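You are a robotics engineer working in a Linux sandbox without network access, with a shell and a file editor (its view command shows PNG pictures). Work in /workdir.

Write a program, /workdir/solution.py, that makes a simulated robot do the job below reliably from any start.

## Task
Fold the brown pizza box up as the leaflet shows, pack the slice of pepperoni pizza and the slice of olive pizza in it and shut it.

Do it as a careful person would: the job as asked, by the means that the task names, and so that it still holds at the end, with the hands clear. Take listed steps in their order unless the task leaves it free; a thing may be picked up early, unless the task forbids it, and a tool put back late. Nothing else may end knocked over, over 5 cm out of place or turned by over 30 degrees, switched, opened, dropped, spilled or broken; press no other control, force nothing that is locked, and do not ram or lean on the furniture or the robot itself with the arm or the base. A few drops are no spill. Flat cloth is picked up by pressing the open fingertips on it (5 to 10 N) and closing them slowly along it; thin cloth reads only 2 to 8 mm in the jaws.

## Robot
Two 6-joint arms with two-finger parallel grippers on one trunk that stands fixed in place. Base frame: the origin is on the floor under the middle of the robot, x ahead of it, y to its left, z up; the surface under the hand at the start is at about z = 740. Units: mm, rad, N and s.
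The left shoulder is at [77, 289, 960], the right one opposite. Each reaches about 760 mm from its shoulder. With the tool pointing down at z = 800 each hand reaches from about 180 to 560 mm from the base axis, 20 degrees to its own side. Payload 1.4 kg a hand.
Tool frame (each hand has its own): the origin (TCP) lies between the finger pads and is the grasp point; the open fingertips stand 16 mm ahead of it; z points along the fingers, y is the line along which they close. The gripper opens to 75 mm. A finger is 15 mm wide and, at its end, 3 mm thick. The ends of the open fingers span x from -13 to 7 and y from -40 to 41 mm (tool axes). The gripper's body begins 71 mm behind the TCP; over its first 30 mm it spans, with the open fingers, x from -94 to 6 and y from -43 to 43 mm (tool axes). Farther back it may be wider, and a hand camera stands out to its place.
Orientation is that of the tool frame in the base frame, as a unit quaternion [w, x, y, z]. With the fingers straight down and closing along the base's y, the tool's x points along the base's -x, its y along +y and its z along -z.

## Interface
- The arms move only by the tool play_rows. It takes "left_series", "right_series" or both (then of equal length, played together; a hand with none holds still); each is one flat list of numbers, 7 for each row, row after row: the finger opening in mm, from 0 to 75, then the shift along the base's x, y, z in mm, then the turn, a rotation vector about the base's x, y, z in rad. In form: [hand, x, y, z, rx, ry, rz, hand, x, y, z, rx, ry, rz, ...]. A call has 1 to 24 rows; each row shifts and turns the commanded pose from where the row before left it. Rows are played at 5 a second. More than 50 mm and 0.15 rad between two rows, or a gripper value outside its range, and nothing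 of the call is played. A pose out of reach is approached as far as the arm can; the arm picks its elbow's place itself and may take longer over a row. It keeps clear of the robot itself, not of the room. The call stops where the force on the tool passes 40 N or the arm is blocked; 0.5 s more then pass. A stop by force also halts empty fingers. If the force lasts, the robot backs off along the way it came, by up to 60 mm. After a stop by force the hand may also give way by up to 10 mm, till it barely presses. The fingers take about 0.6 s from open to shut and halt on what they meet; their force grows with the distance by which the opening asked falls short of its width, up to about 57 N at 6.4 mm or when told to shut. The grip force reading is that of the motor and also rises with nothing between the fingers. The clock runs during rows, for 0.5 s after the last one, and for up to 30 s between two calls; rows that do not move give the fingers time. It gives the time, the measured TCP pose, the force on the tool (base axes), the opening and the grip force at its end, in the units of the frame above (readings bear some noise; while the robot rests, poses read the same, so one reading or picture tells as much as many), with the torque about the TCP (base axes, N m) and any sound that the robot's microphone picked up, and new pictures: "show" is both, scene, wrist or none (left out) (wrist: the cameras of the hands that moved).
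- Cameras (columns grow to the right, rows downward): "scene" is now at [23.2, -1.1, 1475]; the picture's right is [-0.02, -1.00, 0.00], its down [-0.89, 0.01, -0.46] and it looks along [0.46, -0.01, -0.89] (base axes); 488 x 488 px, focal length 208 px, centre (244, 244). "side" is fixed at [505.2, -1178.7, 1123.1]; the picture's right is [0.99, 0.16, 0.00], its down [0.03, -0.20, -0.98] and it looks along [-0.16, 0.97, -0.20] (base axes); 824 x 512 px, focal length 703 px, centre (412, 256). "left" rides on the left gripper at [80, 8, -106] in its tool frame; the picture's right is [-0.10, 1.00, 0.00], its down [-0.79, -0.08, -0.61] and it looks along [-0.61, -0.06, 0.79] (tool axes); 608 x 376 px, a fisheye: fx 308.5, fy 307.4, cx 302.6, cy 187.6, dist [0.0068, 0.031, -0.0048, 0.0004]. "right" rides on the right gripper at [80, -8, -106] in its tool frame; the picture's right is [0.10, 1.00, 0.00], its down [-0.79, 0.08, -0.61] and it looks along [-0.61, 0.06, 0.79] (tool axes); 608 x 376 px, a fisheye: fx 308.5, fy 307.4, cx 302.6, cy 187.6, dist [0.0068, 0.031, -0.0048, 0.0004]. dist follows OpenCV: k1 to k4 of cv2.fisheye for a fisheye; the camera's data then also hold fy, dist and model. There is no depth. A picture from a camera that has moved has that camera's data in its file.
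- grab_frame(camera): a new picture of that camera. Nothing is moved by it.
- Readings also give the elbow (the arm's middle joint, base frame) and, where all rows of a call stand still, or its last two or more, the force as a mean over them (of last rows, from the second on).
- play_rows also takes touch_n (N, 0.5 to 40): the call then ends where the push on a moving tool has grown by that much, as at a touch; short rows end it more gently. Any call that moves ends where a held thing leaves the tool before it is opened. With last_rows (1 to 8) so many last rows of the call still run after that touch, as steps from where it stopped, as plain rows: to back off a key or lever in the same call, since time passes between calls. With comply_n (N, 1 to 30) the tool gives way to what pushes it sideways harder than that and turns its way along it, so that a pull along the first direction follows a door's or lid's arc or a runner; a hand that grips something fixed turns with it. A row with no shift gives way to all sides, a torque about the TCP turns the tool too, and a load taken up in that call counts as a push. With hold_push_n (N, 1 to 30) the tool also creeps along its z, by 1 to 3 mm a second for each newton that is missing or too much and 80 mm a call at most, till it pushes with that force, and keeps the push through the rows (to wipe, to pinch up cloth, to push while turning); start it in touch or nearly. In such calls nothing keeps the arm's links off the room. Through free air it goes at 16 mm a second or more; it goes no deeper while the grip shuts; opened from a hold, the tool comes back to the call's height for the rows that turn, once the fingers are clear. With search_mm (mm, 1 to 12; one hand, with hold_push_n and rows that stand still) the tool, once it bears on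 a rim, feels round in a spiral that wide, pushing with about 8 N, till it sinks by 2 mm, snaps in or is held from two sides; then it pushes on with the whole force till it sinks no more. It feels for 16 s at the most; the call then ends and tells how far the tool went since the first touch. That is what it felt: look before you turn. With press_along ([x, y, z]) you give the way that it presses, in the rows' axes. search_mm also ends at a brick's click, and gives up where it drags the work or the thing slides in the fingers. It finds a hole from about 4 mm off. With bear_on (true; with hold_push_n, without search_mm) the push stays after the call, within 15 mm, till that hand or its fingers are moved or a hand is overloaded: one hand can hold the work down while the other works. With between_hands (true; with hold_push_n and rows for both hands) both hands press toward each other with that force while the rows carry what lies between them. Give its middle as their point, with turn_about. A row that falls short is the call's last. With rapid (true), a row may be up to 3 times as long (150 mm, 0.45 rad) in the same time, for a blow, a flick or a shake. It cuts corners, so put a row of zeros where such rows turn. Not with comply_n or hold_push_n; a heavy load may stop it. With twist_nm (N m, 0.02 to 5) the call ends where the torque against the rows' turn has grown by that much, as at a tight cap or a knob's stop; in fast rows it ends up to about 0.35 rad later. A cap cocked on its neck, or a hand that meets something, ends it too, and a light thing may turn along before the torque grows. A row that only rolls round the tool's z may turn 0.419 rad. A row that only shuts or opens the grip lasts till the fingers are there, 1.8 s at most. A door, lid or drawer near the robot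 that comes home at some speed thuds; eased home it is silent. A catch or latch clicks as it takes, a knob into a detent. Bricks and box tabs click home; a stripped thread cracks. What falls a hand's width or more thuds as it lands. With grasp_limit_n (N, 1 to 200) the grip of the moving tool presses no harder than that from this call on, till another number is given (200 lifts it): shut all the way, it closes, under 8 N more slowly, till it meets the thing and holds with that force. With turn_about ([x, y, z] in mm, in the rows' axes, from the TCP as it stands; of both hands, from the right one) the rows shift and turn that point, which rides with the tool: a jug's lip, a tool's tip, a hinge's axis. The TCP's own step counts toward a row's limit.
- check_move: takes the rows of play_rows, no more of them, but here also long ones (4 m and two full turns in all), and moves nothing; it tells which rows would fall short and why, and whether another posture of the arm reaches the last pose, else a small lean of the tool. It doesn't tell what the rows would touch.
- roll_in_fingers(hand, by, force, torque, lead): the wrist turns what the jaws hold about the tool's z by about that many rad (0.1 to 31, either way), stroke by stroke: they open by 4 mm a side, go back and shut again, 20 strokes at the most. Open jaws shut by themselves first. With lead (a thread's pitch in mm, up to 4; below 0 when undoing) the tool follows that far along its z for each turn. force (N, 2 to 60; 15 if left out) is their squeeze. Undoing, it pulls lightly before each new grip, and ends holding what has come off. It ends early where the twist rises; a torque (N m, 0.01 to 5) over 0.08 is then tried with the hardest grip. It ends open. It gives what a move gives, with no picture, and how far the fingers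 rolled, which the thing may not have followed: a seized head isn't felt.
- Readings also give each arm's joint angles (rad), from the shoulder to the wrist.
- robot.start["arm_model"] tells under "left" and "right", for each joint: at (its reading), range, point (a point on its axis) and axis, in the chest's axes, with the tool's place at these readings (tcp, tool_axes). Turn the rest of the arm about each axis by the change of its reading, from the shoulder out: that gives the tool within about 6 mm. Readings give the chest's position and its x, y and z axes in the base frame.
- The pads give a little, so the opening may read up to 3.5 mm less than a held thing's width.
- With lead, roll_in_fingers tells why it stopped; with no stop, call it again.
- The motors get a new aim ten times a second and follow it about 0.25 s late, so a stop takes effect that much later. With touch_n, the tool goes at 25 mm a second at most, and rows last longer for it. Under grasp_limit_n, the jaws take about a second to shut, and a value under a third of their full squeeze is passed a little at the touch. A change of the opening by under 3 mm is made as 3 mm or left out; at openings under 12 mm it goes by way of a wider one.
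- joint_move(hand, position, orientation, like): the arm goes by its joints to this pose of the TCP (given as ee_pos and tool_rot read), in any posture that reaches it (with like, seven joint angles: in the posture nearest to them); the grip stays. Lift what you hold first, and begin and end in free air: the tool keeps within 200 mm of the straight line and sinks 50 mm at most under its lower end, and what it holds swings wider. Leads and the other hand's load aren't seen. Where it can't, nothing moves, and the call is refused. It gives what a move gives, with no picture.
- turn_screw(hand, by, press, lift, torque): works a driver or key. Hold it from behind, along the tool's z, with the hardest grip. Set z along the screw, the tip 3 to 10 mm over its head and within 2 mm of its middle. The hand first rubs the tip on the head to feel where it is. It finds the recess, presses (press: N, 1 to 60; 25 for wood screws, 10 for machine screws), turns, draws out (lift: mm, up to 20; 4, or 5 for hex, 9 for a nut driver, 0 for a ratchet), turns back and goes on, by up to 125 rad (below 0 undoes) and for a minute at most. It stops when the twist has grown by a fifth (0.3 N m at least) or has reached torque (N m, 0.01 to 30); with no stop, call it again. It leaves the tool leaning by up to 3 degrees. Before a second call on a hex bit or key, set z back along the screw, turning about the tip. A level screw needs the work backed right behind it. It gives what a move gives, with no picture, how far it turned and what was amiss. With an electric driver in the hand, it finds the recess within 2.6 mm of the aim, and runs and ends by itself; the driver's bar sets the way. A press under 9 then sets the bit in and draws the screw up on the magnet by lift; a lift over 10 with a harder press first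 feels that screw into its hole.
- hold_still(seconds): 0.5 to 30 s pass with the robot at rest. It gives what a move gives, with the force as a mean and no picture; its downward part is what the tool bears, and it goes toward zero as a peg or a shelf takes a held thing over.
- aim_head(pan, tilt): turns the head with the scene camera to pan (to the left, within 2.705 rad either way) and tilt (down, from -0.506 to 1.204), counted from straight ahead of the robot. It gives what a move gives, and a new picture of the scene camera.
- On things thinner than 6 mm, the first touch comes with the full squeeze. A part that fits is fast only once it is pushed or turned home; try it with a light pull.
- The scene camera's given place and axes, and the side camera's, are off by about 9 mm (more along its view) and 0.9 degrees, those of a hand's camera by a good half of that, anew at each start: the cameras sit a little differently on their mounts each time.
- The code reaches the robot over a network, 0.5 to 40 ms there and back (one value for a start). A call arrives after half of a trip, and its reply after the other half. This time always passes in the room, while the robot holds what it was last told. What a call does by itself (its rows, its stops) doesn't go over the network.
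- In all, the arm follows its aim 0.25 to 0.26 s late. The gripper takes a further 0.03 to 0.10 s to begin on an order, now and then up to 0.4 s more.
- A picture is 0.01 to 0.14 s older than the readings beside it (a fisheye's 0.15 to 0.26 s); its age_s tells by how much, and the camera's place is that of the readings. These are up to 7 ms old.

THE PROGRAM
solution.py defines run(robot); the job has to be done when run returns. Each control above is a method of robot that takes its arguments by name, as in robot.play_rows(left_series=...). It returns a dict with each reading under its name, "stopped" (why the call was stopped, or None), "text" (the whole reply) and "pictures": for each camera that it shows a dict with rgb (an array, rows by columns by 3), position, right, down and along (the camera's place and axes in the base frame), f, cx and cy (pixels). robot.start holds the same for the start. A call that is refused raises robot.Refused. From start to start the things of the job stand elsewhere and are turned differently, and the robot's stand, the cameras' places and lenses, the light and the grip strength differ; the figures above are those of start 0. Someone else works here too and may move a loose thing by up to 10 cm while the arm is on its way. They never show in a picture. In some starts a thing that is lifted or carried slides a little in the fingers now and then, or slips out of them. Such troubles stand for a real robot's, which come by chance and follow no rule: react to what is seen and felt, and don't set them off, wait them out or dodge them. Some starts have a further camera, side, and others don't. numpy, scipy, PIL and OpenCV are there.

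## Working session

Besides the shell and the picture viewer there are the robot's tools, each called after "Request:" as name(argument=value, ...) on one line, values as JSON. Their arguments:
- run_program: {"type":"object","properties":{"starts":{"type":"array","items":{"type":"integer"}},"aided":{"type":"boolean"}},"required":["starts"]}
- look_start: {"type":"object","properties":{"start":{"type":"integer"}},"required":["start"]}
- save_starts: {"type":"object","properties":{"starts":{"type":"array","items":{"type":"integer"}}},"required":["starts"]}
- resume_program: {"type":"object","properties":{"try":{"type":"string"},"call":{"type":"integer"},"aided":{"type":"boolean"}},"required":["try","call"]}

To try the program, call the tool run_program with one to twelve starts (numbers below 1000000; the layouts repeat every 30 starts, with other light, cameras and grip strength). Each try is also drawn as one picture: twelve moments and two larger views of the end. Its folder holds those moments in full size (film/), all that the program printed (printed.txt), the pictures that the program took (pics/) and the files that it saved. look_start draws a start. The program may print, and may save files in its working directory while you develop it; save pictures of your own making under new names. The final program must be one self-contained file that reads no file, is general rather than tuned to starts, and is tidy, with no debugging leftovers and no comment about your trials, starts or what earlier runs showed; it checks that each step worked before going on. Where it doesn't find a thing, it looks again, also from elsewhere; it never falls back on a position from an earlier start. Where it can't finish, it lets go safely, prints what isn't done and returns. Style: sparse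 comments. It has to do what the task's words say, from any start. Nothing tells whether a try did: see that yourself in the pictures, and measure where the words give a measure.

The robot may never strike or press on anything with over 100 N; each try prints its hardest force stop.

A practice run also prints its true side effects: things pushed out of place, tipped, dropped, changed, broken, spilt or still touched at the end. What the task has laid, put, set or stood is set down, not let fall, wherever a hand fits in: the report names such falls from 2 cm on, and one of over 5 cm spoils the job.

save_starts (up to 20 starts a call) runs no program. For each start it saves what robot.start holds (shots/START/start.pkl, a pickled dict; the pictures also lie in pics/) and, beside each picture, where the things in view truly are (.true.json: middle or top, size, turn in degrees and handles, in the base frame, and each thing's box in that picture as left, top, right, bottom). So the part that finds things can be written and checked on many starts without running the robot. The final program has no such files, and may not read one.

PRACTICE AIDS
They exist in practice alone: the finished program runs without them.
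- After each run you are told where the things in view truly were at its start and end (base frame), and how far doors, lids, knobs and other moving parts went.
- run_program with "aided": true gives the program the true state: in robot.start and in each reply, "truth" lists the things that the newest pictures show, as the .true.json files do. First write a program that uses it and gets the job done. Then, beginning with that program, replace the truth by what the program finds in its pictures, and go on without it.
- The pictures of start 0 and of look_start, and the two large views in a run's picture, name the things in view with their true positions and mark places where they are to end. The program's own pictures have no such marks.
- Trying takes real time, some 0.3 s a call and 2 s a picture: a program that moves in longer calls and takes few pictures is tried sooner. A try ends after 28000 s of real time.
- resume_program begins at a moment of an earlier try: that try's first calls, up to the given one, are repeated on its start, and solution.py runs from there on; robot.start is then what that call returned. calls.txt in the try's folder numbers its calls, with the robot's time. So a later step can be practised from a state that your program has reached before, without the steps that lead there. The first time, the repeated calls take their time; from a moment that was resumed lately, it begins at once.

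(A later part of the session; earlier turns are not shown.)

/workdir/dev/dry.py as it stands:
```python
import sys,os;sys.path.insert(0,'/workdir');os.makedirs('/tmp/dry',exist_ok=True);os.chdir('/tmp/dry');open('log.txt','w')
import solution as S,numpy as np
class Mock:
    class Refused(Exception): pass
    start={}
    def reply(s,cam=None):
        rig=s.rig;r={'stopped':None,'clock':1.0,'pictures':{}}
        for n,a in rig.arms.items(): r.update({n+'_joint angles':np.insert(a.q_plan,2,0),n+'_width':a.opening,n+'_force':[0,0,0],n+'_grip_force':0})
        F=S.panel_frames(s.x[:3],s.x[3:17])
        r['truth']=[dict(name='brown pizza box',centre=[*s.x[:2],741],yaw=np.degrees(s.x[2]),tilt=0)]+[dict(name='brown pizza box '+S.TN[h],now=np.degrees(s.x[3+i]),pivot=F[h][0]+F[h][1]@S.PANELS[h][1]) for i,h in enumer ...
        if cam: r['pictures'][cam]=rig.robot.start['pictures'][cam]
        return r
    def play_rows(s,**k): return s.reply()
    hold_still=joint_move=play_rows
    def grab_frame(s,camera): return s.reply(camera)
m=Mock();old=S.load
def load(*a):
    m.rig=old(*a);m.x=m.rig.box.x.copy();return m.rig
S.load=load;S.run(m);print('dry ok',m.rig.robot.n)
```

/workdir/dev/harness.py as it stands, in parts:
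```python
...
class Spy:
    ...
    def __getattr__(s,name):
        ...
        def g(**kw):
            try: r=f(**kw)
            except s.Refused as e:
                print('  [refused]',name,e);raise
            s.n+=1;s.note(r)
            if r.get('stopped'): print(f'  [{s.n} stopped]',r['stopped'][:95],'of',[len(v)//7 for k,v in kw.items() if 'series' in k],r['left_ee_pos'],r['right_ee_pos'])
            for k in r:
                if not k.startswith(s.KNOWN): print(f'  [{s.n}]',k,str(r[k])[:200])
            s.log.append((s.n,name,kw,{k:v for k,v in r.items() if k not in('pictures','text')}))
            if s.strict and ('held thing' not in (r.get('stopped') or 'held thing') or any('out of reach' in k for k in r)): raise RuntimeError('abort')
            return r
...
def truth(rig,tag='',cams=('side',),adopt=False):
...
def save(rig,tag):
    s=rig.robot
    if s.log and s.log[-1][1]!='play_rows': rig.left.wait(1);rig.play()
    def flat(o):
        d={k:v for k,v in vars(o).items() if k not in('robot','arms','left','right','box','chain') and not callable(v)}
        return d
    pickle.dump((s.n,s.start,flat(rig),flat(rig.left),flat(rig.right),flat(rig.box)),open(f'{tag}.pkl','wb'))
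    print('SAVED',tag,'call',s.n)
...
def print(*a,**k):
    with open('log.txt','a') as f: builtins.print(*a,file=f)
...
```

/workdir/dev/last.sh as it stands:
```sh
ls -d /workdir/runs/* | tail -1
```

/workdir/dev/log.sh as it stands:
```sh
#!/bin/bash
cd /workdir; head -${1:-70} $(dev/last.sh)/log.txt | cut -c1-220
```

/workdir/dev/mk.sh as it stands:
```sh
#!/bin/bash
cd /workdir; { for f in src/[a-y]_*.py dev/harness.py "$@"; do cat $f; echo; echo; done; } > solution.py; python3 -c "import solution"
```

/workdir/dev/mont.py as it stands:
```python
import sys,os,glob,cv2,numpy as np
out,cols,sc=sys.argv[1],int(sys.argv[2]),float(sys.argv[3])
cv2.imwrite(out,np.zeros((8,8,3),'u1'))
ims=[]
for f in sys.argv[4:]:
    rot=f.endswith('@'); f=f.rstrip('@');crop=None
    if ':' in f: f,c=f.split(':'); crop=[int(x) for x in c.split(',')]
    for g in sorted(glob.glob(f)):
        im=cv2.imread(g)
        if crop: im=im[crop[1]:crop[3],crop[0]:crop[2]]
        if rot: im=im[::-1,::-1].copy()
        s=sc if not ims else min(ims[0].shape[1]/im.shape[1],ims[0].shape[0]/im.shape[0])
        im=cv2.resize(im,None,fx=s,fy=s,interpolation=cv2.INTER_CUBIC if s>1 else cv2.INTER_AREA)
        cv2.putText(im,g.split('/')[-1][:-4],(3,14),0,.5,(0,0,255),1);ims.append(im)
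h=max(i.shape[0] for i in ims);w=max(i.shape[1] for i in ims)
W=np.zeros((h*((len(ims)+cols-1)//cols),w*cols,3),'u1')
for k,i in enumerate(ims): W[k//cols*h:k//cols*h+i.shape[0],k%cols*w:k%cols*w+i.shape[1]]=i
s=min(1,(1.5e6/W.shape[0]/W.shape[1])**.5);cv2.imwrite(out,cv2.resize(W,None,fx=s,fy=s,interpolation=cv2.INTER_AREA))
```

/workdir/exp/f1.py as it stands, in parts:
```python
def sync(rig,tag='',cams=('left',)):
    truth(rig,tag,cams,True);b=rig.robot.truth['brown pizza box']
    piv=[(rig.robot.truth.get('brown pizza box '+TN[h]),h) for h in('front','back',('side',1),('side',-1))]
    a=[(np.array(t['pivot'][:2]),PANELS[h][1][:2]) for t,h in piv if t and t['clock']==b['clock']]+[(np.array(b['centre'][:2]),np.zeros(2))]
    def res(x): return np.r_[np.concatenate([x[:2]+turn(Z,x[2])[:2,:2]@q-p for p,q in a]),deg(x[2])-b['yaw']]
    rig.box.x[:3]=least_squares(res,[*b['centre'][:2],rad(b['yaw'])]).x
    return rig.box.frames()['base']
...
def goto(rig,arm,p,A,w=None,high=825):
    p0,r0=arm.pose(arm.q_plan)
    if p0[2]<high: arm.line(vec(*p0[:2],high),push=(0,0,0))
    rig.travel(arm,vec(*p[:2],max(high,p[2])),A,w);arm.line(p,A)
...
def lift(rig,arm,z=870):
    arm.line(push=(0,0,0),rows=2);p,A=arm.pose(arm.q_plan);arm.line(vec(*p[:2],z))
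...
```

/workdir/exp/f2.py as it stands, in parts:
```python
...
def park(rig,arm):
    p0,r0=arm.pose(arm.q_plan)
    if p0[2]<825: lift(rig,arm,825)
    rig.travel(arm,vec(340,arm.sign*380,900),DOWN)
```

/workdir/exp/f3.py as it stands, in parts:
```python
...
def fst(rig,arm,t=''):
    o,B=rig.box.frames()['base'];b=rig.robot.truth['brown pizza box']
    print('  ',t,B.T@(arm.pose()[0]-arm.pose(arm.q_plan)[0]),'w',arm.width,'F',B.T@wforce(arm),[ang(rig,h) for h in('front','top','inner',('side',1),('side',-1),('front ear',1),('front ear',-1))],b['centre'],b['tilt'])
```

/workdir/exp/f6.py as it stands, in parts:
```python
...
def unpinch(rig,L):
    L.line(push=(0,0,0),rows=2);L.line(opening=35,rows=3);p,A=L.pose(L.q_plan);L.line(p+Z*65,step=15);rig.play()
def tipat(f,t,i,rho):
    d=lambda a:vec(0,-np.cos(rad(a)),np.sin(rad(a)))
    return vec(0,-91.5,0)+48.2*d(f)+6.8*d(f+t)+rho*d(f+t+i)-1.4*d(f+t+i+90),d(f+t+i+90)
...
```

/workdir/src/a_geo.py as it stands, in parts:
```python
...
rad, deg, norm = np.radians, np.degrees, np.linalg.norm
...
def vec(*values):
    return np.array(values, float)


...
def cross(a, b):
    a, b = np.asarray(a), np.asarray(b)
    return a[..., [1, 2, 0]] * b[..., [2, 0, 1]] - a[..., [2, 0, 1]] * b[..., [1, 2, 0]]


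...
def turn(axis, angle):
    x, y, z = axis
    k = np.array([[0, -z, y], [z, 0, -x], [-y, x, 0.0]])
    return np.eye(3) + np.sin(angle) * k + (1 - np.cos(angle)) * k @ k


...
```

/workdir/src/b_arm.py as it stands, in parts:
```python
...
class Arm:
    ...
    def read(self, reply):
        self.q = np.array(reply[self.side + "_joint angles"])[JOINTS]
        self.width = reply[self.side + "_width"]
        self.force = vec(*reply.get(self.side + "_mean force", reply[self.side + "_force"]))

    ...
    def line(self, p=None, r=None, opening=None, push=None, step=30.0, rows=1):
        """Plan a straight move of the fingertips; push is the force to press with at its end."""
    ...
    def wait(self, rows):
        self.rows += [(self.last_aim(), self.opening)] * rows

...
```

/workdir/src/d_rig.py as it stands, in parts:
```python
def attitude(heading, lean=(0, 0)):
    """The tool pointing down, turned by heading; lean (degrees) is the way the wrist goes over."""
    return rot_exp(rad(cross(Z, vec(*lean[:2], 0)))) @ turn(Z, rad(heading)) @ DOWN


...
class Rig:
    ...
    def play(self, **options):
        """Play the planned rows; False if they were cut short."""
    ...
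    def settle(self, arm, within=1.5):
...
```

```bash
cd /workdir && dev/log.sh
```

```text
T 324 498s : box [375.0, 131.0, 741.0] 0.0 t0 front=90 top=96 inner=12 flap? s+=90 fe+=90 be+=87 s-=90 fe-=91 be-=89 w-?
   110 [-2.   0.6  1.1] w 42.7 F [ 0.3  2.5 -6.9] [90.5, 96.5, 12.8, 90.0, 90.1, 90.0, 90.6] [375.0, 131.0, 741.0] 0
   120 [-1.3  0.7  3.2] w 37.7 F [ 0.8  4.  -9.5] [90.5, 98.1, 17.9, 90.0, 90.1, 90.0, 90.0] [375.0, 131.0, 741.0] 0
   130 [-1.3  1.5  4.3] w 34.3 F [  0.8   4.1 -10. ] [90.5, 98.4, 25.3, 90.0, 90.1, 90.0, 90.0] [375.0, 131.0, 741.0] 0
  [328 stopped] stopped in row 3 (right hand): the held thing left the tool; the commanded pose is now the meas of [3] [460.7, 181.8, 759.5] [351.7, 49.7, 783.1]
   140 [-1.6  2.1  4.8] w 29.3 F [ 0.6  3.5 -7.6] [90.5, 98.3, 36.3, 90.0, 90.1, 90.0, 90.0] [375.0, 131.0, 741.0] 0
  [330 stopped] stopped in row 3 (right hand): the held thing left the tool; the commanded pose is now the meas of [3] [460.9, 182.3, 759.7] [351.4, 49.2, 782.0]
   150 [-1.5  3.8  5.4] w 24.5 F [ 0.7  3.8 -6.2] [90.5, 98.1, 47.5, 90.1, 90.1, 90.0, 90.0] [376.0, 132.0, 742.0] 0
   160 [-1.3  4.9  5.4] w 20.2 F [ 0.4  3.3 -4.1] [90.5, 98.1, 57.4, 90.1, 90.1, 90.0, 90.0] [376.0, 133.0, 741.0] 0
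   170 [-1.3 11.4  5.1] w 19.2 F [ 0.4  2.4 -2.1] [90.4, 97.6, 58.7, 90.2, 90.0, 89.9, 89.9] [377.0, 137.0, 741.0] 0
   180 [-1.1 13.8  6.6] w 19.0 F [1.  2.6 0.8] [90.0, 96.9, 60.2, 90.2, 90.0, 89.6, 89.6] [377.0, 137.0, 741.0] 0
   3 [-1.2 13.3  6.6] w 18.7 F [0.8 1.5 1.5] [89.7, 96.9, 60.6, 90.2, 90.0, 89.6, 89.6] [377.0, 137.0, 741.0] 0
23.5
   6 [-1.1 13.3  6.6] w 18.7 F [0.8 1.5 1.5] [89.6, 97.0, 60.7, 90.3, 90.0, 89.6, 89.6] [377.0, 137.0, 741.0] 0
23.7
   9 [-1.1 13.3  6.6] w 18.7 F [0.8 1.5 1.5] [89.4, 97.0, 60.9, 90.3, 90.0, 89.6, 89.6] [377.0, 137.0, 741.0] 0
22.7
T 339 515s : box [377.0, 137.0, 741.0] 0.0 t0 front=89 top=97 inner=61 flap? s+=90 fe+=90 be+=87 s-=90 fe-=90 be-=89 w-?
SAVED sq call 340
   open [ 3.  11.3  7.5] w 34.8 F [ 0.3 -2.2  1.8] [88.0, 92.2, 49.5, 90.3, 89.3, 89.5, 89.5] [377.0, 137.0, 741.0] 0
T 345 522s : box [381.0, 135.0, 742.0] 1.0 t0 front=52 top=57 inner=34 lid? flap? s+=81 fe+=80 be+=87 s-=77 fe-=80 be-=89 w-?
SAVED latched call 346
```

```bash
cd /workdir
cat > exp/e31.py <<'E'
def run(robot):
    rig=load(robot,'046_start22/far',Rig);L,R=rig.left,rig.right;x=-20;pitch=15
    o,B=sync(rig,'',('right',));W=lambda p:o+B@(p+X*x)
    def putB(t,i,rho,l,F,gapA=0,w=None,sq=0,rows=2):
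        p,n=tipat(90.5,t,i,rho);c=vec(0,np.cos(rad(l)),np.sin(rad(l)));p=p-c*2.5*(n@c>0)
        if w is None: w=max((p[1]+92.9+gapA)/c[1],8.4)
        f=n*F if np.isscalar(F) else vec(*F)
        R.line(W(p-c*w/2),B@attitude(0,(0,-l))@turn(Y,-rad(pitch)),w-sq,push=np.r_[B@f,B@cross(c*w/2,f*Z)],rows=rows)
    L.line(push=B@vec(0,-3,-20),rows=2)
    for b in range(70,161,10):
        t=min(b-13,97);putB(t,b-t,np.interp(b,[60,100],[32,39]),np.interp(b,[60,100,160],[38,30,-5]),(0,np.interp(b,[100,160],[6,3]),-4));R.wait(1);rig.play(grasp_limit_n=25);fst(rig,R,b)
    save(rig,'jam')
    for sq,l in((4,-3),(8,0),(12,2),(20,2)):
        putB(97,65,39,l,(0,1,-1),sq=sq);R.wait(3);rig.play(grasp_limit_n=50);fst(rig,R,sq);print(rig.robot.last['right_grip_force'],rig.robot.last['text'][-300:] if 'click' in rig.robot.last['text'] else '')
    truth(rig,'',('right','left'));save(rig,'sq')
    R.line(opening=35,push=(0,0,0),rows=4);R.wait(2);rig.play();fst(rig,R,'open');lift(rig,R,830);rig.play();unpinch(rig,L);truth(rig,'',('right','left'));save(rig,'latched')
E
dev/mk.sh exp/f[1-6].py exp/e31.py && python3 dev/dry.py 2>&1 | tail -5
```

```text
                ~~~~~^^^
  File "/workdir/solution.py", line 1079, in run
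    putB(97,65,39,l,(0,1,-1),sq=sq);R.wait(3);rig.play(grasp_limit_n=50);fst(rig,R,sq);print(rig.robot.last['right_grip_force'],rig.robot.last['text'][-300:] if 'click' in rig.robot.last['text'] else '')
                                                                                                                                                                            ~~~~~~~~~~~~~~^^^^^^^^
KeyError: 'text'
```

```bash
cd /workdir && sed -i "s/,rig.robot.last\['text'\]\[-300:\] if 'click' in rig.robot.last\['text'\] else '')/)/" exp/e31.py && dev/mk.sh exp/f[1-6].py exp/e31.py && python3 dev/dry.py 2>&1 | tail -5
```

```text
dry ok 340
```

Request:
resume_program(try="046_start22", call=316, aided=true)

```text
start 22: the program ran to its end; ended at 518 s after 24 calls; force stops 0; side effects: none; picture: runs/048_start22/film.png
truly, at the start (base frame, mm): brown pizza box middle [331.0, 124.0, 741.0], turned 3.0 degrees; slice of pepperoni pizza middle [505.0, -343.0, 761.0], turned -105.0 degrees; brown pizza box inside top [330.0, 125.0, 743.0], turned 3.0 degrees; slice of olive pizza middle [513.0, -236.0, 761.0], turned 77.0 degrees; brown pizza box front wall middle [336.0, 8.0, 741.0], turned to -0.0 degrees (shut 90.0, open 0.0); brown pizza box left side middle [220.0, 119.0, 741.0], turned to 0.0 degrees (shut 90.0, open 0.0); brown pizza box wall top middle [337.0, -19.0, 741.0], turned to -0.0 degrees (shut 90.0, open 0.0); brown pizza box left front ear middle [225.0, 1.0, 741.0], turned to -0.0 degrees (shut 90.0, open 0.0); brown pizza box right side middle [441.0, 129.0, 741.0], turned to 0.0 degrees (shut 90.0, open 0.0); wooden serving board middle [509.0, -290.0, 746.0], turned -5.0 degrees; brown pizza box inner wall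 middle [338.0, -46.0, 741.0], turned to 0.0 degrees (shut 90.0, open 0.0); brown pizza box back wall middle [325.0, 239.0, 741.0], turned to -0.0 degrees (shut 90.0, open 0.0); brown pizza box right front ear middle [446.0, 11.0, 741.0], turned to -0.0 degrees (shut 90.0, open 0.0); brown pizza box left back ear middle [215.0, 234.0, 741.0], turned to 0.0 degrees (shut 90.0, open 0.0); brown pizza box right back ear middle [436.0, 244.0, 741.0], turned to 0.0 degrees (shut 90.0, open 0.0); brown pizza box lid middle [320.0, 350.0, 741.0], turned to 0.0 degrees (shut 90.0, open 0.0)
truly, at the end (base frame, mm): brown pizza box middle [374.0, 131.0, 741.0], turned 0.0 degrees; slice of pepperoni pizza middle [505.0, -343.0, 761.0], turned -105.0 degrees; brown pizza box inside top [374.0, 133.0, 743.0], turned 0.0 degrees; slice of olive pizza middle [513.0, -236.0, 761.0], turned 77.0 degrees; brown pizza box wall top middle [374.0, 43.0, 791.0], turned to 69.9 degrees (shut 90.0, open 0.0); brown pizza box right side middle [460.0, 132.0, 766.0], turned to 89.8 degrees (shut 90.0, open 0.0); brown pizza box right back ear middle [433.0, 221.0, 766.0], turned to 86.7 degrees (shut 90.0, open 0.0); brown pizza box inner wall middle [374.0, 47.0, 768.0], turned to 107.9 degrees (shut 90.0, open 0.0); brown pizza box front wall middle [374.0, 40.0, 766.0], turned to 89.7 degrees (shut 90.0, open 0.0); brown pizza box left front ear middle [316.0, 43.0, 766.0], turned to 89.6 degrees (shut 90.0, open 0.0); brown pizza box right front ear middle [431.0, 43.0, 766.0], turned to 89.6 degrees (shut 90.0, open 0.0); brown pizza box left side middle [287.0, 131.0, 766.0], turned to 88.3 degrees (shut 90.0, open 0.0); brown pizza box back wall middle [373.0, 247.0, 741.0], turned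 to 0.0 degrees (shut 90.0, open 0.0); brown pizza box left back ear middle [313.0, 220.0, 766.0], turned to 89.0 degrees (shut 90.0, open 0.0); brown pizza box right lid wing middle [474.0, 361.0, 742.0], turned to 0.1 degrees (shut 90.0, open 0.0); brown pizza box lid middle [373.0, 358.0, 741.0], turned to -0.0 degrees (shut 90.0, open 0.0)
truly, parts that move: brown pizza box front wall turns from 90 (shut) to 0 (open) degrees: -0 at the start, -0 to 90.8 on the way, 89.7 at the end; brown pizza box left side turns from 90 (shut) to 0 (open) degrees: 0 at the start, 0 to 90.1 on the way, 88.3 at the end; brown pizza box wall top turns from 90 (shut) to 0 (open) degrees: -0 at the start, -0 to 98.3 on the way, 69.9 at the end; brown pizza box left front ear turns from 90 (shut) to 0 (open) degrees: -0 at the start, -0 to 93.8 on the way, 89.6 at the end; brown pizza box right side turns from 90 (shut) to 0 (open) degrees: 0 at the start, 0 to 90 on the way, 89.8 at the end; brown pizza box inner wall turns from 90 (shut) to 0 (open) degrees: 0 at the start, 0 to 109.4 on the way, 107.9 at the end; brown pizza box back wall turns from 90 (shut) to 0 (open) degrees: -0 at the start, -0 to -0 on the way, 0 at the end; brown pizza box right front ear turns from 90 (shut) to 0 (open) degrees: -0 at the start, -0 to 99.1 on the way, 89.6 at the end
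```

```bash
cd /workdir && dev/log.sh
```

```text
T 317 492s : box [375.0, 131.0, 741.0] 0.0 t0 front=90 top=55 inner=14 flap? s+=90 fe+=90 be+=87 s-=88 fe-=90 be-=89 w-?
   70 [-3.7  1.9  0.1] w 49.0 F [-0.1  4.9 -5. ] [90.5, 59.2, 11.3, 90.0, 87.6, 90.1, 91.1] [375.0, 131.0, 741.0] 0
   80 [-4.2  2.1  3.6] w 52.1 F [ 0.7  6.7 -8.4] [90.5, 63.5, 11.8, 90.0, 87.7, 90.1, 91.4] [375.0, 131.0, 741.0] 0
   90 [-3.9  2.   6.4] w 52.3 F [  1.3   8.2 -10.2] [90.5, 70.7, 12.2, 90.0, 88.0, 90.1, 91.6] [375.0, 131.0, 741.0] 0
   100 [-4.1  1.9  4.3] w 55.7 F [  1.    7.6 -10.1] [90.5, 82.4, 12.5, 89.9, 88.7, 90.4, 91.7] [376.0, 131.0, 741.0] 0
   110 [-2.8  2.1  5.2] w 49.7 F [  1.    6.9 -10.8] [90.5, 92.2, 13.7, 89.9, 89.5, 90.0, 91.4] [376.0, 132.0, 741.0] 0
   120 [-2.9  2.1  4.6] w 45.1 F [  0.7   5.4 -10.3] [90.5, 98.0, 17.1, 90.0, 90.1, 90.0, 90.6] [376.0, 132.0, 741.0] 0
   130 [-3.1  2.9  5.3] w 40.6 F [ 0.6  4.  -8.1] [90.5, 98.3, 26.5, 90.0, 90.1, 90.0, 90.0] [376.0, 132.0, 741.0] 0
   140 [-2.4  3.2  6.4] w 35.0 F [ 0.4  3.1 -6.4] [90.5, 98.2, 37.0, 90.0, 90.1, 90.0, 90.0] [376.0, 132.0, 741.0] 0
   150 [-2.   2.6  6.1] w 29.8 F [ 0.3  2.3 -4.6] [90.5, 98.1, 47.5, 90.0, 90.1, 90.0, 90.0] [376.0, 132.0, 741.0] 0
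   160 [-1.6  2.2  6.8] w 24.5 F [ 0.3  1.8 -2.2] [90.5, 97.5, 58.7, 90.0, 90.1, 90.0, 90.0] [376.0, 132.0, 741.0] 0
SAVED jam call 327
   4 [-2.5  1.2  8.3] w 19.7 F [ 1.   1.1 -1.5] [90.5, 82.2, 80.9, 89.9, 88.9, 90.0, 90.3] [376.0, 132.0, 741.0] 0
10.4
   8 [-1.5 -1.3  8.7] w 15.4 F [ 0.7  1.5 -1.5] [89.5, 75.2, 93.9, 89.9, 88.5, 89.6, 89.6] [376.0, 132.0, 741.0] 0
11.3
   12 [-1.9 -3.3  8.9] w 11.5 F [ 0.6  1.8 -1.2] [89.5, 70.2, 104.6, 89.9, 88.2, 89.6, 89.7] [376.0, 132.0, 741.0] 0
13.2
   20 [-2.3 -3.9  9.1] w 8.9 F [ 0.6  1.8 -1.1] [89.9, 70.7, 109.4, 89.9, 88.3, 89.6, 89.6] [376.0, 132.0, 741.0] 0
49.4
T 333 511s : box [376.0, 132.0, 741.0] 0.0 t0 front=90 top=71 inner=109 flap? s+=90 fe+=90 be+=87 s-=88 fe-=90 be-=89 w-?
SAVED sq call 334
   open [2.4 1.4 8.7] w 34.8 F [-0.3 -0.3  1.7] [89.7, 69.9, 108.2, 89.9, 88.3, 89.6, 89.6] [376.0, 132.0, 741.0] 0
T 339 518s : box [374.0, 131.0, 741.0] 0.0 t0 front=90 top=70 inner=108 flap? s+=90 fe+=90 be+=87 s-=88 fe-=90 be-=89 w-?
SAVED latched call 340
```

```bash
cd /workdir
grep -il "click\|sound" runs/048_start22/* 2>/dev/null; tail -22 runs/048_start22/calls.txt | cut -c1-200; ls runs/048_start22/v; python3 dev/mont.py dev/m.png 2 1 'runs/048_start22/v/033*.png'
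```

```text
runs/048_start22/jam.pkl
runs/048_start22/latched.pkl
runs/048_start22/sq.pkl
319 495.0 s play_rows
320 496.1 s play_rows
321 497.2 s play_rows
322 498.4 s play_rows
323 499.5 s play_rows
324 500.6 s play_rows
325 501.7 s play_rows
326 502.8 s play_rows
327 503.9 s play_rows
328 506.0 s play_rows
329 507.5 s play_rows
330 509.0 s play_rows
331 510.7 s play_rows
332 510.7 s grab_frame
333 510.7 s grab_frame
334 511.4 s play_rows
335 513.2 s play_rows
336 514.7 s play_rows
337 517.6 s play_rows
338 517.6 s grab_frame
339 517.6 s grab_frame
340 518.4 s play_rows
0317_right_.png
0332_right_.png
0333_left_.png
0338_right_.png
0339_left_.png
```

View /workdir/dev/m.png

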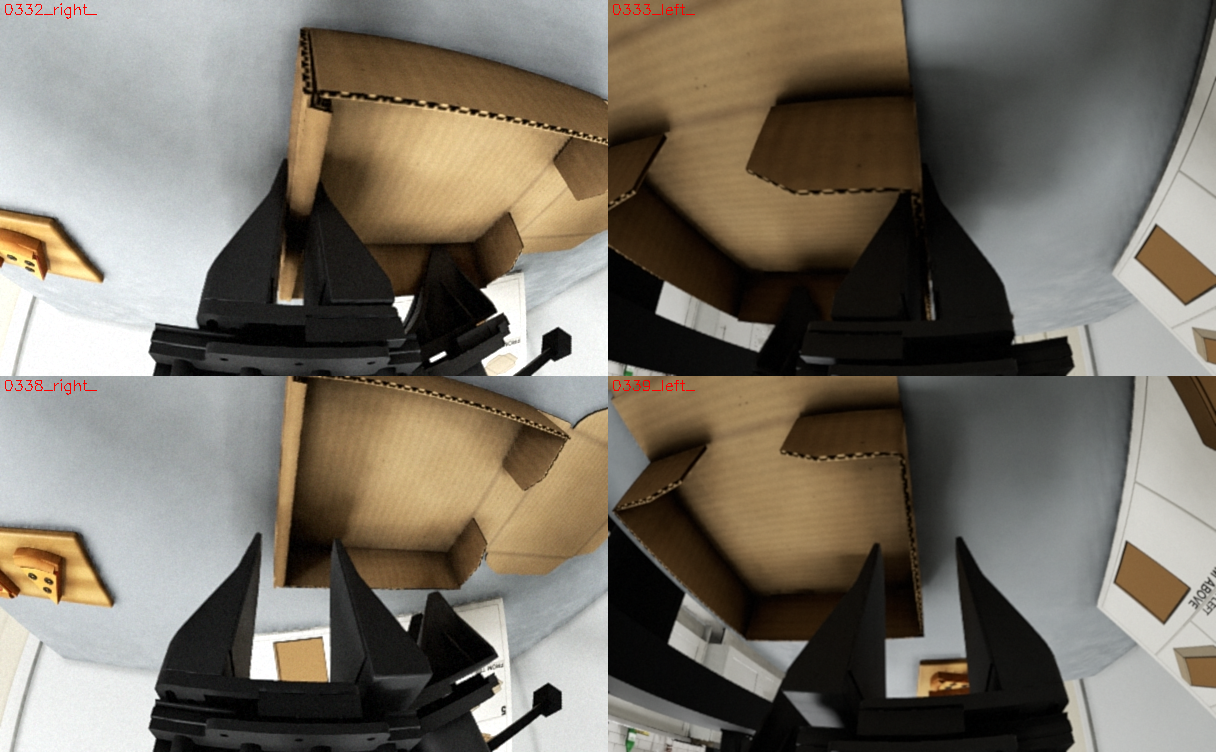

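```bash
cd /workdir && strings runs/048_start22/latched.pkl | grep -i -o ".\{0,80\}\(click\|sound\).\{0,80\}" | head -3
cat > exp/e32.py <<'E'
def run(robot):
    rig=load(robot,'048_start22/latched',Rig);L,R=rig.left,rig.right
    o,B=sync(rig,'',('right',));W=lambda *p:o+B@vec(*p)
    for n in('inner wall','wall top','front wall'): print({k:v for k,v in rig.robot.truth['brown pizza box '+n].items() if k in('pivot','centre','size','now')})
    print(rig.robot.truth['brown pizza box'])
    goto(rig,L,W(20,20,12),B@attitude(-60,(0,15)),75);rig.play();truth(rig,'look',('left',))
    A=B@attitude(0)@turn(Y,-rad(15))
    goto(rig,R,W(-30,-88,70),A,0);rig.settle(R,1);R.line(W(-30,-88,52),step=5)
    for N in(4,8,12,16,20,24,28):
        R.line(W(-30,-88,50),push=(0,0,-N),rows=2);R.wait(1);rig.play();fst(rig,R,N)
    print(rig.robot.last['text'][-200:])
    lift(rig,R,830);rig.play();truth(rig,'look',('left',));save(rig,'pressed')
E
dev/mk.sh exp/f[1-6].py exp/e32.py && python3 dev/dry.py 2>&1 | tail -3; cat dev/dry.py
```

```text
    print(rig.robot.last['text'][-200:])
          ~~~~~~~~~~~~~~^^^^^^^^
KeyError: 'text'
import sys,os;sys.path.insert(0,'/workdir');os.makedirs('/tmp/dry',exist_ok=True);os.chdir('/tmp/dry');open('log.txt','w')
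import solution as S,numpy as np
class Mock:
    class Refused(Exception): pass
    start={}
    def reply(s,cam=None):
        rig=s.rig;r={'stopped':None,'clock':1.0,'pictures':{}}
        for n,a in rig.arms.items(): r.update({n+'_joint angles':np.insert(a.q_plan,2,0),n+'_width':a.opening,n+'_force':[0,0,0],n+'_grip_force':0})
        F=S.panel_frames(s.x[:3],s.x[3:17])
        r['truth']=[dict(name='brown pizza box',centre=[*s.x[:2],741],yaw=np.degrees(s.x[2]),tilt=0)]+[dict(name='brown pizza box '+S.TN[h],now=np.degrees(s.x[3+i]),pivot=F[h][0]+F[h][1]@S.PANELS[h][1]) for i,h in enumerate(S.HINGES)]
        if cam: r['pictures'][cam]=rig.robot.start['pictures'][cam]
        return r
    def play_rows(s,**k): return s.reply()
    hold_still=joint_move=play_rows
    def grab_frame(s,camera): return s.reply(camera)
m=Mock();old=S.load
def load(*a):
    m.rig=old(*a);m.x=m.rig.box.x.copy();return m.rig
S.load=load;S.run(m);print('dry ok',m.rig.robot.n)bash: strings: command not found
```

```bash
cd /workdir && sed -i "s/r={'stopped':None,/r={'stopped':None,'text':'',/" dev/dry.py && python3 dev/dry.py 2>&1 | tail -3; grep -a -i -o ".\{0,80\}\(click\|sound\).\{0,80\}" runs/048_start22/latched.pkl | head -3
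```

```text
dry ok 354
|t~yclickhcigbifahe^ca^ca^a_^b`Z^\\_]W[WTYTU[VPVQRWTUZWY]ZX\YZ_[\a^Z_[Y^Z[^\[_\]b^_d``d``
```

Request:
resume_program(try="048_start22", call=340, aided=true)

```text
start 22: the program crashed; ended at 524 s after 2 calls; force stops 0; side effects: none; picture: runs/049_start22/film.png
truly, at the start (base frame, mm): brown pizza box middle [331.0, 124.0, 741.0], turned 3.0 degrees; slice of pepperoni pizza middle [505.0, -343.0, 761.0], turned -105.0 degrees; brown pizza box inside top [330.0, 125.0, 743.0], turned 3.0 degrees; slice of olive pizza middle [513.0, -236.0, 761.0], turned 77.0 degrees; brown pizza box front wall middle [336.0, 8.0, 741.0], turned to -0.0 degrees (shut 90.0, open 0.0); brown pizza box left side middle [220.0, 119.0, 741.0], turned to 0.0 degrees (shut 90.0, open 0.0); brown pizza box wall top middle [337.0, -19.0, 741.0], turned to -0.0 degrees (shut 90.0, open 0.0); brown pizza box left front ear middle [225.0, 1.0, 741.0], turned to -0.0 degrees (shut 90.0, open 0.0); brown pizza box right side middle [441.0, 129.0, 741.0], turned to 0.0 degrees (shut 90.0, open 0.0); wooden serving board middle [509.0, -290.0, 746.0], turned -5.0 degrees; brown pizza box inner wall middle [338.0, -46.0, 741.0], turned to 0.0 degrees (shut 90.0, open 0.0); brown pizza box back wall middle [325.0, 239.0, 741.0], turned to -0.0 degrees (shut 90.0, open 0.0); brown pizza box right front ear middle [446.0, 11.0, 741.0], turned to -0.0 degrees (shut 90.0, open 0.0); brown pizza box left back ear middle [215.0, 234.0, 741.0], turned to 0.0 degrees (shut 90.0, open 0.0); brown pizza box right back ear middle [436.0, 244.0, 741.0], turned to 0.0 degrees (shut 90.0, open 0.0); brown pizza box lid middle [320.0, 350.0, 741.0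], turned to 0.0 degrees (shut 90.0, open 0.0)
truly, at the end (base frame, mm): brown pizza box middle [374.0, 131.0, 741.0], turned 0.0 degrees; slice of pepperoni pizza middle [505.0, -343.0, 761.0], turned -105.0 degrees; brown pizza box inside top [374.0, 133.0, 743.0], turned 0.0 degrees; slice of olive pizza middle [513.0, -236.0, 761.0], turned 77.0 degrees; brown pizza box wall top middle [374.0, 43.0, 791.0], turned to 69.9 degrees (shut 90.0, open 0.0); brown pizza box inner wall middle [374.0, 47.0, 768.0], turned to 107.9 degrees (shut 90.0, open 0.0); brown pizza box front wall middle [374.0, 40.0, 766.0], turned to 89.7 degrees (shut 90.0, open 0.0); brown pizza box left front ear middle [316.0, 43.0, 766.0], turned to 89.6 degrees (shut 90.0, open 0.0); brown pizza box right back ear middle [433.0, 221.0, 766.0], turned to 86.7 degrees (shut 90.0, open 0.0); brown pizza box right side middle [460.0, 132.0, 766.0], turned to 89.8 degrees (shut 90.0, open 0.0); brown pizza box left back ear middle [313.0, 220.0, 766.0], turned to 89.0 degrees (shut 90.0, open 0.0); brown pizza box right front ear middle [431.0, 43.0, 766.0], turned to 89.6 degrees (shut 90.0, open 0.0); brown pizza box back wall middle [373.0, 247.0, 741.0], turned to 0.0 degrees (shut 90.0, open 0.0); brown pizza box left side middle [287.0, 131.0, 766.0], turned to 88.3 degrees (shut 90.0, open 0.0); brown pizza box lid middle [373.0, 358.0, 741.0], turned to -0.0 degrees (shut 90.0, open 0.0); brown pizza box right lid wing middle [474.0, 361.0, 742.0], turned to 0.1 degrees (shut 90.0, open 0.0)
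truly, parts that move: brown pizza box front wall turns from 90 (shut) to 0 (open) degrees: -0 at the start, -0 to 90.5 on the way, 89.7 at the end; brown pizza box left side turns from 90 (shut) to 0 (open) degrees: 0 at the start, 0 to 90.1 on the way, 88.3 at the end; brown pizza box wall top turns from 90 (shut) to 0 (open) degrees: -0 at the start, -0 to 98.3 on the way, 69.9 at the end; brown pizza box left front ear turns from 90 (shut) to 0 (open) degrees: -0 at the start, -0 to 91.7 on the way, 89.6 at the end; brown pizza box right side turns from 90 (shut) to 0 (open) degrees: 0 at the start, 0 to 90 on the way, 89.8 at the end; brown pizza box inner wall turns from 90 (shut) to 0 (open) degrees: 0 at the start, 0 to 109.4 on the way, 107.9 at the end; brown pizza box back wall turns from 90 (shut) to 0 (open) degrees: -0 at the start, -0 to -0 on the way, 0 at the end; brown pizza box right front ear turns from 90 (shut) to 0 (open) degrees: -0 at the start, -0 to 90.4 on the way, 89.6 at the end
Traceback (most recent call last):
  File "solution.py", line 1071, in run
    goto(rig,L,W(20,20,12),B@attitude(-60,(0,15)),75);rig.play();truth(rig,'look',('left',))
                                                      ~~~~~~~~^^
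  File "solution.py", line 687, in play
    reply = self.robot.play_rows(**series, **options)
  File "solution.py", line 733, in g
    if s.strict and ('held thing' not in (r.get('stopped') or 'held thing') or any('out of reach' in k for k in r)): raise RuntimeError('abort')
                                                                                                                     ^^^^^^^^^^^^^^^^^^^^^^^^^^^
RuntimeError: abort
```

```bash
cd /workdir && dev/log.sh;  python3 dev/mont.py dev/m.png 1 2 "$(dev/last.sh)/v/*look.png"
```

```text
T 341 518s : box [374.0, 131.0, 741.0] 0.0 t0 front=90 top=70 inner=108 flap? s+=90 fe+=90 be+=87 s-=88 fe-=90 be-=89 w-?
{'centre': [374.0, 47.0, 768.0], 'pivot': [374.0, 46.0, 792.0], 'now': 107.9}
{'centre': [374.0, 43.0, 791.0], 'pivot': [374.0, 39.0, 790.0], 'now': 69.9}
{'centre': [374.0, 40.0, 766.0], 'pivot': [374.0, 40.0, 741.0], 'now': 89.7}
{'name': 'brown pizza box', 'centre': [374.0, 131.0, 741.0], 'size': [173.0, 183.0, 3.0], 'yaw': 0.0, 'tilt': 0, 'foot_top_z': [740.0, 743.0], 'clock': 518.4}
  [342] left hand out of reach, approached as far as the arm can row 24 (row 24: the arm would meet the other arm; short by 15.0 mm and 0.017 rad)Traceback (most recent call last):
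  File "/workdir/dev/mont.py", line 15, in <module>
    h=max(i.shape[0] for i in ims);w=max(i.shape[1] for i in ims)
ValueError: max() iterable argument is empty
```

View /workdir/dev/m.png

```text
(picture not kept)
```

```bash
cd /workdir && cat > exp/e32.py <<'E'
def run(robot):
    rig=load(robot,'048_start22/latched',Rig);L,R=rig.left,rig.right
    o,B=sync(rig,'',('right',));W=lambda *p:o+B@vec(*p)
    def look():
        park(rig,R);rig.play()
        goto(rig,L,W(20,-30,8),B@attitude(-90,(0,20)),75);rig.play();truth(rig,'look',('left',));park(rig,L);rig.play()
    look()
    A=B@attitude(0)@turn(Y,-rad(15))
    goto(rig,R,W(-30,-88,70),A,0);rig.settle(R,1);R.line(W(-30,-88,52),step=5)
    for N in(4,8,12,16,20,24,28):
        R.line(W(-30,-88,50),push=(0,0,-N),rows=2);R.wait(1);rig.play();fst(rig,R,N)
    lift(rig,R,830);rig.play();look();save(rig,'pressed')
E
dev/mk.sh exp/f[1-6].py exp/e32.py && python3 dev/dry.py 2>&1 | tail -3
```

```text
dry ok 360
```

Request:
resume_program(try="048_start22", call=340, aided=true)

```text
start 22: the program ran to its end; ended at 562 s after 23 calls; force stops 0; side effects: none; picture: runs/050_start22/film.png
truly, at the start (base frame, mm): brown pizza box middle [331.0, 124.0, 741.0], turned 3.0 degrees; slice of pepperoni pizza middle [505.0, -343.0, 761.0], turned -105.0 degrees; brown pizza box inside top [330.0, 125.0, 743.0], turned 3.0 degrees; slice of olive pizza middle [513.0, -236.0, 761.0], turned 77.0 degrees; brown pizza box front wall middle [336.0, 8.0, 741.0], turned to -0.0 degrees (shut 90.0, open 0.0); brown pizza box left side middle [220.0, 119.0, 741.0], turned to 0.0 degrees (shut 90.0, open 0.0); brown pizza box wall top middle [337.0, -19.0, 741.0], turned to -0.0 degrees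 (shut 90.0, open 0.0); brown pizza box left front ear middle [225.0, 1.0, 741.0], turned to -0.0 degrees (shut 90.0, open 0.0); brown pizza box right side middle [441.0, 129.0, 741.0], turned to 0.0 degrees (shut 90.0, open 0.0); wooden serving board middle [509.0, -290.0, 746.0], turned -5.0 degrees; brown pizza box inner wall middle [338.0, -46.0, 741.0], turned to 0.0 degrees (shut 90.0, open 0.0); brown pizza box back wall middle [325.0, 239.0, 741.0], turned to -0.0 degrees (shut 90.0, open 0.0); brown pizza box right front ear middle [446.0, 11.0, 741.0], turned to -0.0 degrees (shut 90.0, open 0.0); brown pizza box left back ear middle [215.0, 234.0, 741.0], turned to 0.0 degrees (shut 90.0, open 0.0); brown pizza box right back ear middle [436.0, 244.0, 741.0], turned to 0.0 degrees (shut 90.0, open 0.0); brown pizza box lid middle [320.0, 350.0, 741.0], turned to 0.0 degrees (shut 90.0, open 0.0)
truly, at the end (base frame, mm): brown pizza box middle [375.0, 131.0, 741.0], turned 0.0 degrees; slice of pepperoni pizza middle [505.0, -343.0, 761.0], turned -105.0 degrees; brown pizza box inside top [375.0, 132.0, 743.0], turned 0.0 degrees; slice of olive pizza middle [513.0, -236.0, 761.0], turned 77.0 degrees; brown pizza box lid middle [374.0, 357.0, 742.0], turned to -0.0 degrees (shut 90.0, open 0.0); brown pizza box left lid wing middle [273.0, 360.0, 742.0], turned to 0.0 degrees (shut 90.0, open 0.0); brown pizza box lid flap middle [373.0, 463.0, 742.0], turned to 0.0 degrees (shut 90.0, open 0.0); brown pizza box right lid wing middle [474.0, 361.0, 742.0], turned to 0.1 degrees (shut 90.0, open 0.0); brown pizza box left back ear middle [314.0, 219.0, 766.0], turned to 89.0 degrees (shut 90.0, open 0.0); brown pizza box back wall middle [374.0, 246.0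, 742.0], turned to 0.0 degrees (shut 90.0, open 0.0); brown pizza box right back ear middle [434.0, 221.0, 766.0], turned to 86.7 degrees (shut 90.0, open 0.0); wooden serving board middle [509.0, -290.0, 746.0], turned -5.0 degrees; brown pizza box left side middle [288.0, 130.0, 766.0], turned to 88.3 degrees (shut 90.0, open 0.0); brown pizza box right side middle [462.0, 131.0, 766.0], turned to 89.3 degrees (shut 90.0, open 0.0); brown pizza box wall top middle [375.0, 42.0, 791.0], turned to 70.0 degrees (shut 90.0, open 0.0); brown pizza box inner wall middle [375.0, 46.0, 768.0], turned to 107.2 degrees (shut 90.0, open 0.0)
truly, parts that move: brown pizza box front wall turns from 90 (shut) to 0 (open) degrees: -0 at the start, -0 to 89.7 on the way, 89.7 at the end; brown pizza box left side turns from 90 (shut) to 0 (open) degrees: 0 at the start, 0 to 88.4 on the way, 88.3 at the end; brown pizza box wall top turns from 90 (shut) to 0 (open) degrees: -0 at the start, -0 to 70.7 on the way, 70 at the end; brown pizza box left front ear turns from 90 (shut) to 0 (open) degrees: -0 at the start, -0 to 89.6 on the way, 89.6 at the end; brown pizza box right side turns from 90 (shut) to 0 (open) degrees: 0 at the start, 0 to 89.8 on the way, 89.3 at the end; brown pizza box inner wall turns from 90 (shut) to 0 (open) degrees: 0 at the start, 0 to 107.9 on the way, 107.2 at the end; brown pizza box back wall turns from 90 (shut) to 0 (open) degrees: -0 at the start, -0 to -0 on the way, 0 at the end; brown pizza box right front ear turns from 90 (shut) to 0 (open) degrees: -0 at the start, -0 to 89.6 on the way, 89.6 at the end
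```

```bash
cd /workdir && dev/log.sh;  python3 dev/mont.py dev/m.png 1 2 "$(dev/last.sh)/v/*look.png"
```

```text
T 341 518s : box [374.0, 131.0, 741.0] 0.0 t0 front=90 top=70 inner=108 flap? s+=90 fe+=90 be+=87 s-=88 fe-=90 be-=89 w-?
T 344 524s look: box [374.0, 131.0, 742.0] 0.0 t0 front=90 top=70 inner=108 flap? s+=90 fe+=90 be+=87 s-=88 fe-=90 be-=89 w-?
   4 [-1.4 -1.   4.4] w 0.0 F [  1.2   0.7 -10.6] [89.7, 70.1, 107.6, 89.8, 88.3, None, 89.6] [374.0, 131.0, 741.0] 0
   8 [-1.4 -1.1  4.4] w 0.0 F [  1.2   0.7 -14.7] [89.7, 70.2, 107.5, 89.7, 88.3, None, 89.6] [374.0, 131.0, 741.0] 0
   12 [-1.9 -1.2  3.5] w 0.0 F [  1.1   0.6 -18.2] [89.7, 70.3, 107.3, 89.6, 88.3, None, 89.6] [374.0, 131.0, 741.0] 0
   16 [-2.4 -1.9  2.8] w 0.0 F [  1.    0.5 -21.4] [89.7, 70.4, 107.1, 89.6, 88.4, None, 89.6] [374.0, 131.0, 741.0] 0
   20 [-4.2 -3.4  0.9] w 0.0 F [  0.8   0.2 -24.4] [89.7, 70.5, 107.0, 89.5, 88.4, None, 89.6] [374.0, 131.0, 741.0] 0
   24 [-4.6 -4.5 -1. ] w 0.0 F [  0.7   0.1 -27.8] [89.7, 70.6, 106.9, 89.4, 88.4, None, 89.6] [374.0, 131.0, 741.0] 0
   28 [-4.9 -5.1 -4. ] w 0.0 F [  0.4  -0.1 -31.1] [89.6, 70.7, 106.7, 89.4, 88.4, None, 89.6] [374.0, 131.0, 741.0] 0
T 361 555s look: box [375.0, 131.0, 741.0] 0.0 t0 front=90 top=70 inner=107 flap? s+=89 fe+? be+=87 s-=88 fe-=90 be-=89 w-?
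SAVED pressed call 363
```

View /workdir/dev/m.png

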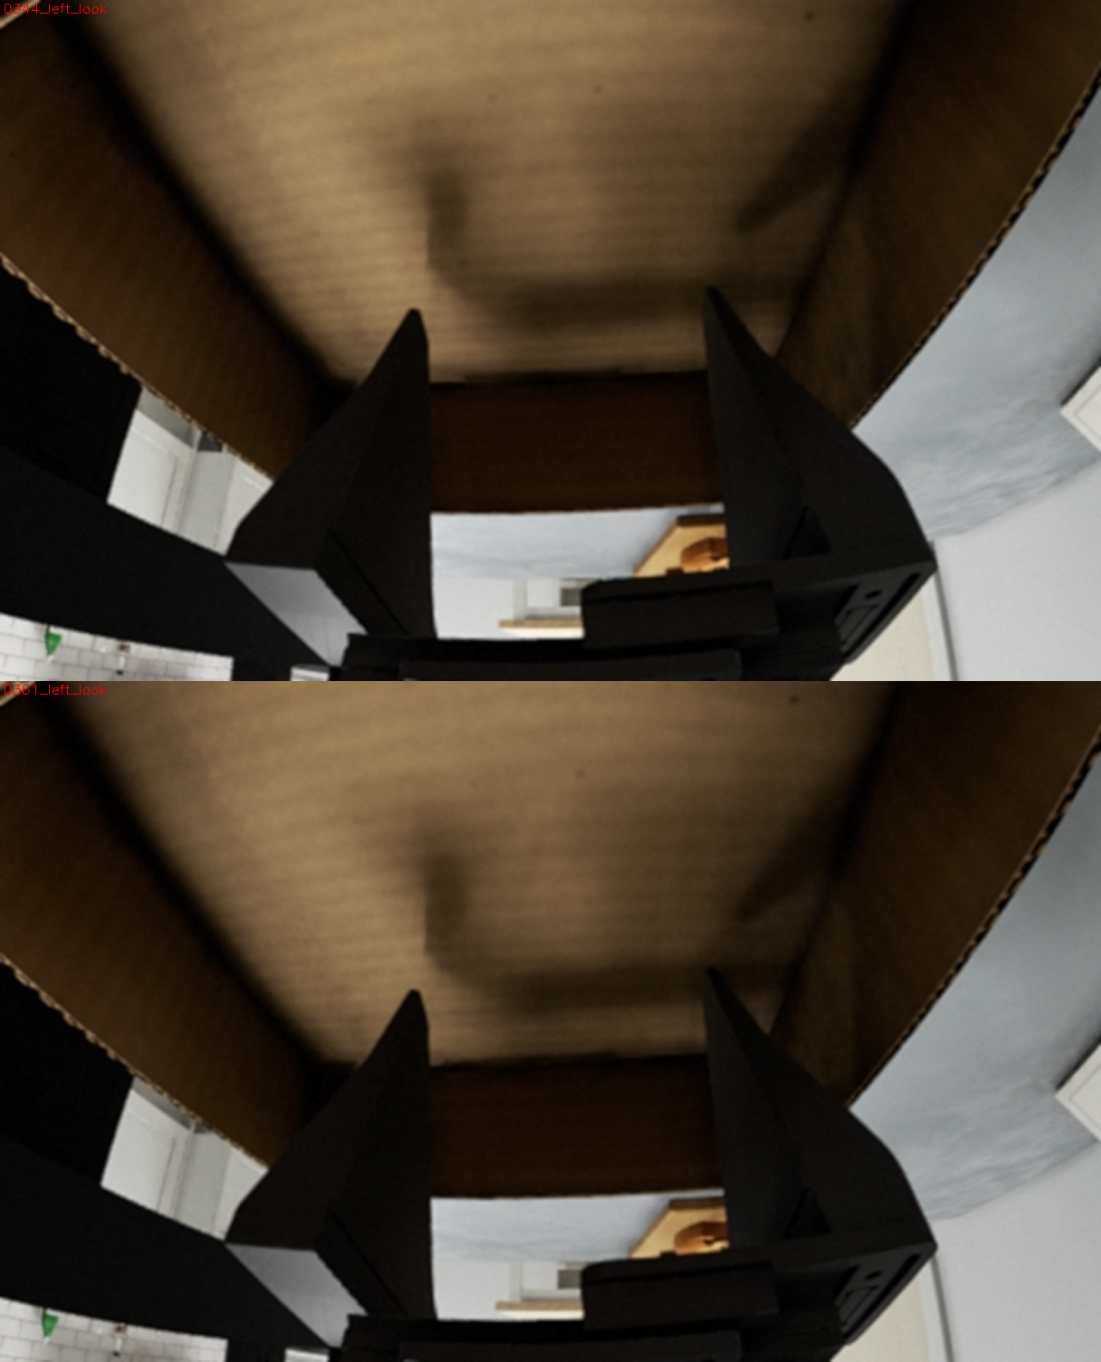

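```bash
cd /workdir
python3 - <<'E'
import re
s=open('/workdir/dev/harness.py').read()
s=s.replace("            s.log.append(","            for m in re.findall(r'.{0,60}(?:click|sound|heard|thud).{0,60}',r.get('text','')): print(f'  [{s.n}] SOUND',m)\n            s.log.append(")
open('/workdir/dev/harness.py','w').write(s)
E
cat > exp/e32.py <<'E'
def run(robot):
    rig=load(robot,'048_start22/sq',Rig);L,R=rig.left,rig.right
    o,B=sync(rig,'',('right',));W=lambda *p:o+B@vec(*p)
    for g in(20,12,8,5,3,1):
        R.line(opening=0,push=(0,0,-5),rows=2);R.wait(4);rig.play(grasp_limit_n=g);fst(rig,R,(g,rig.robot.last['right_grip_force']))
    R.line(opening=35,push=(0,0,0),rows=4);R.wait(2);rig.play();fst(rig,R,'open');lift(rig,R,830);rig.play();unpinch(rig,L);truth(rig,'',('right','left'));save(rig,'latched')
E
dev/mk.sh exp/f[1-6].py exp/e32.py && python3 dev/dry.py 2>&1 | tail -3
```

```text
dry ok 347
```

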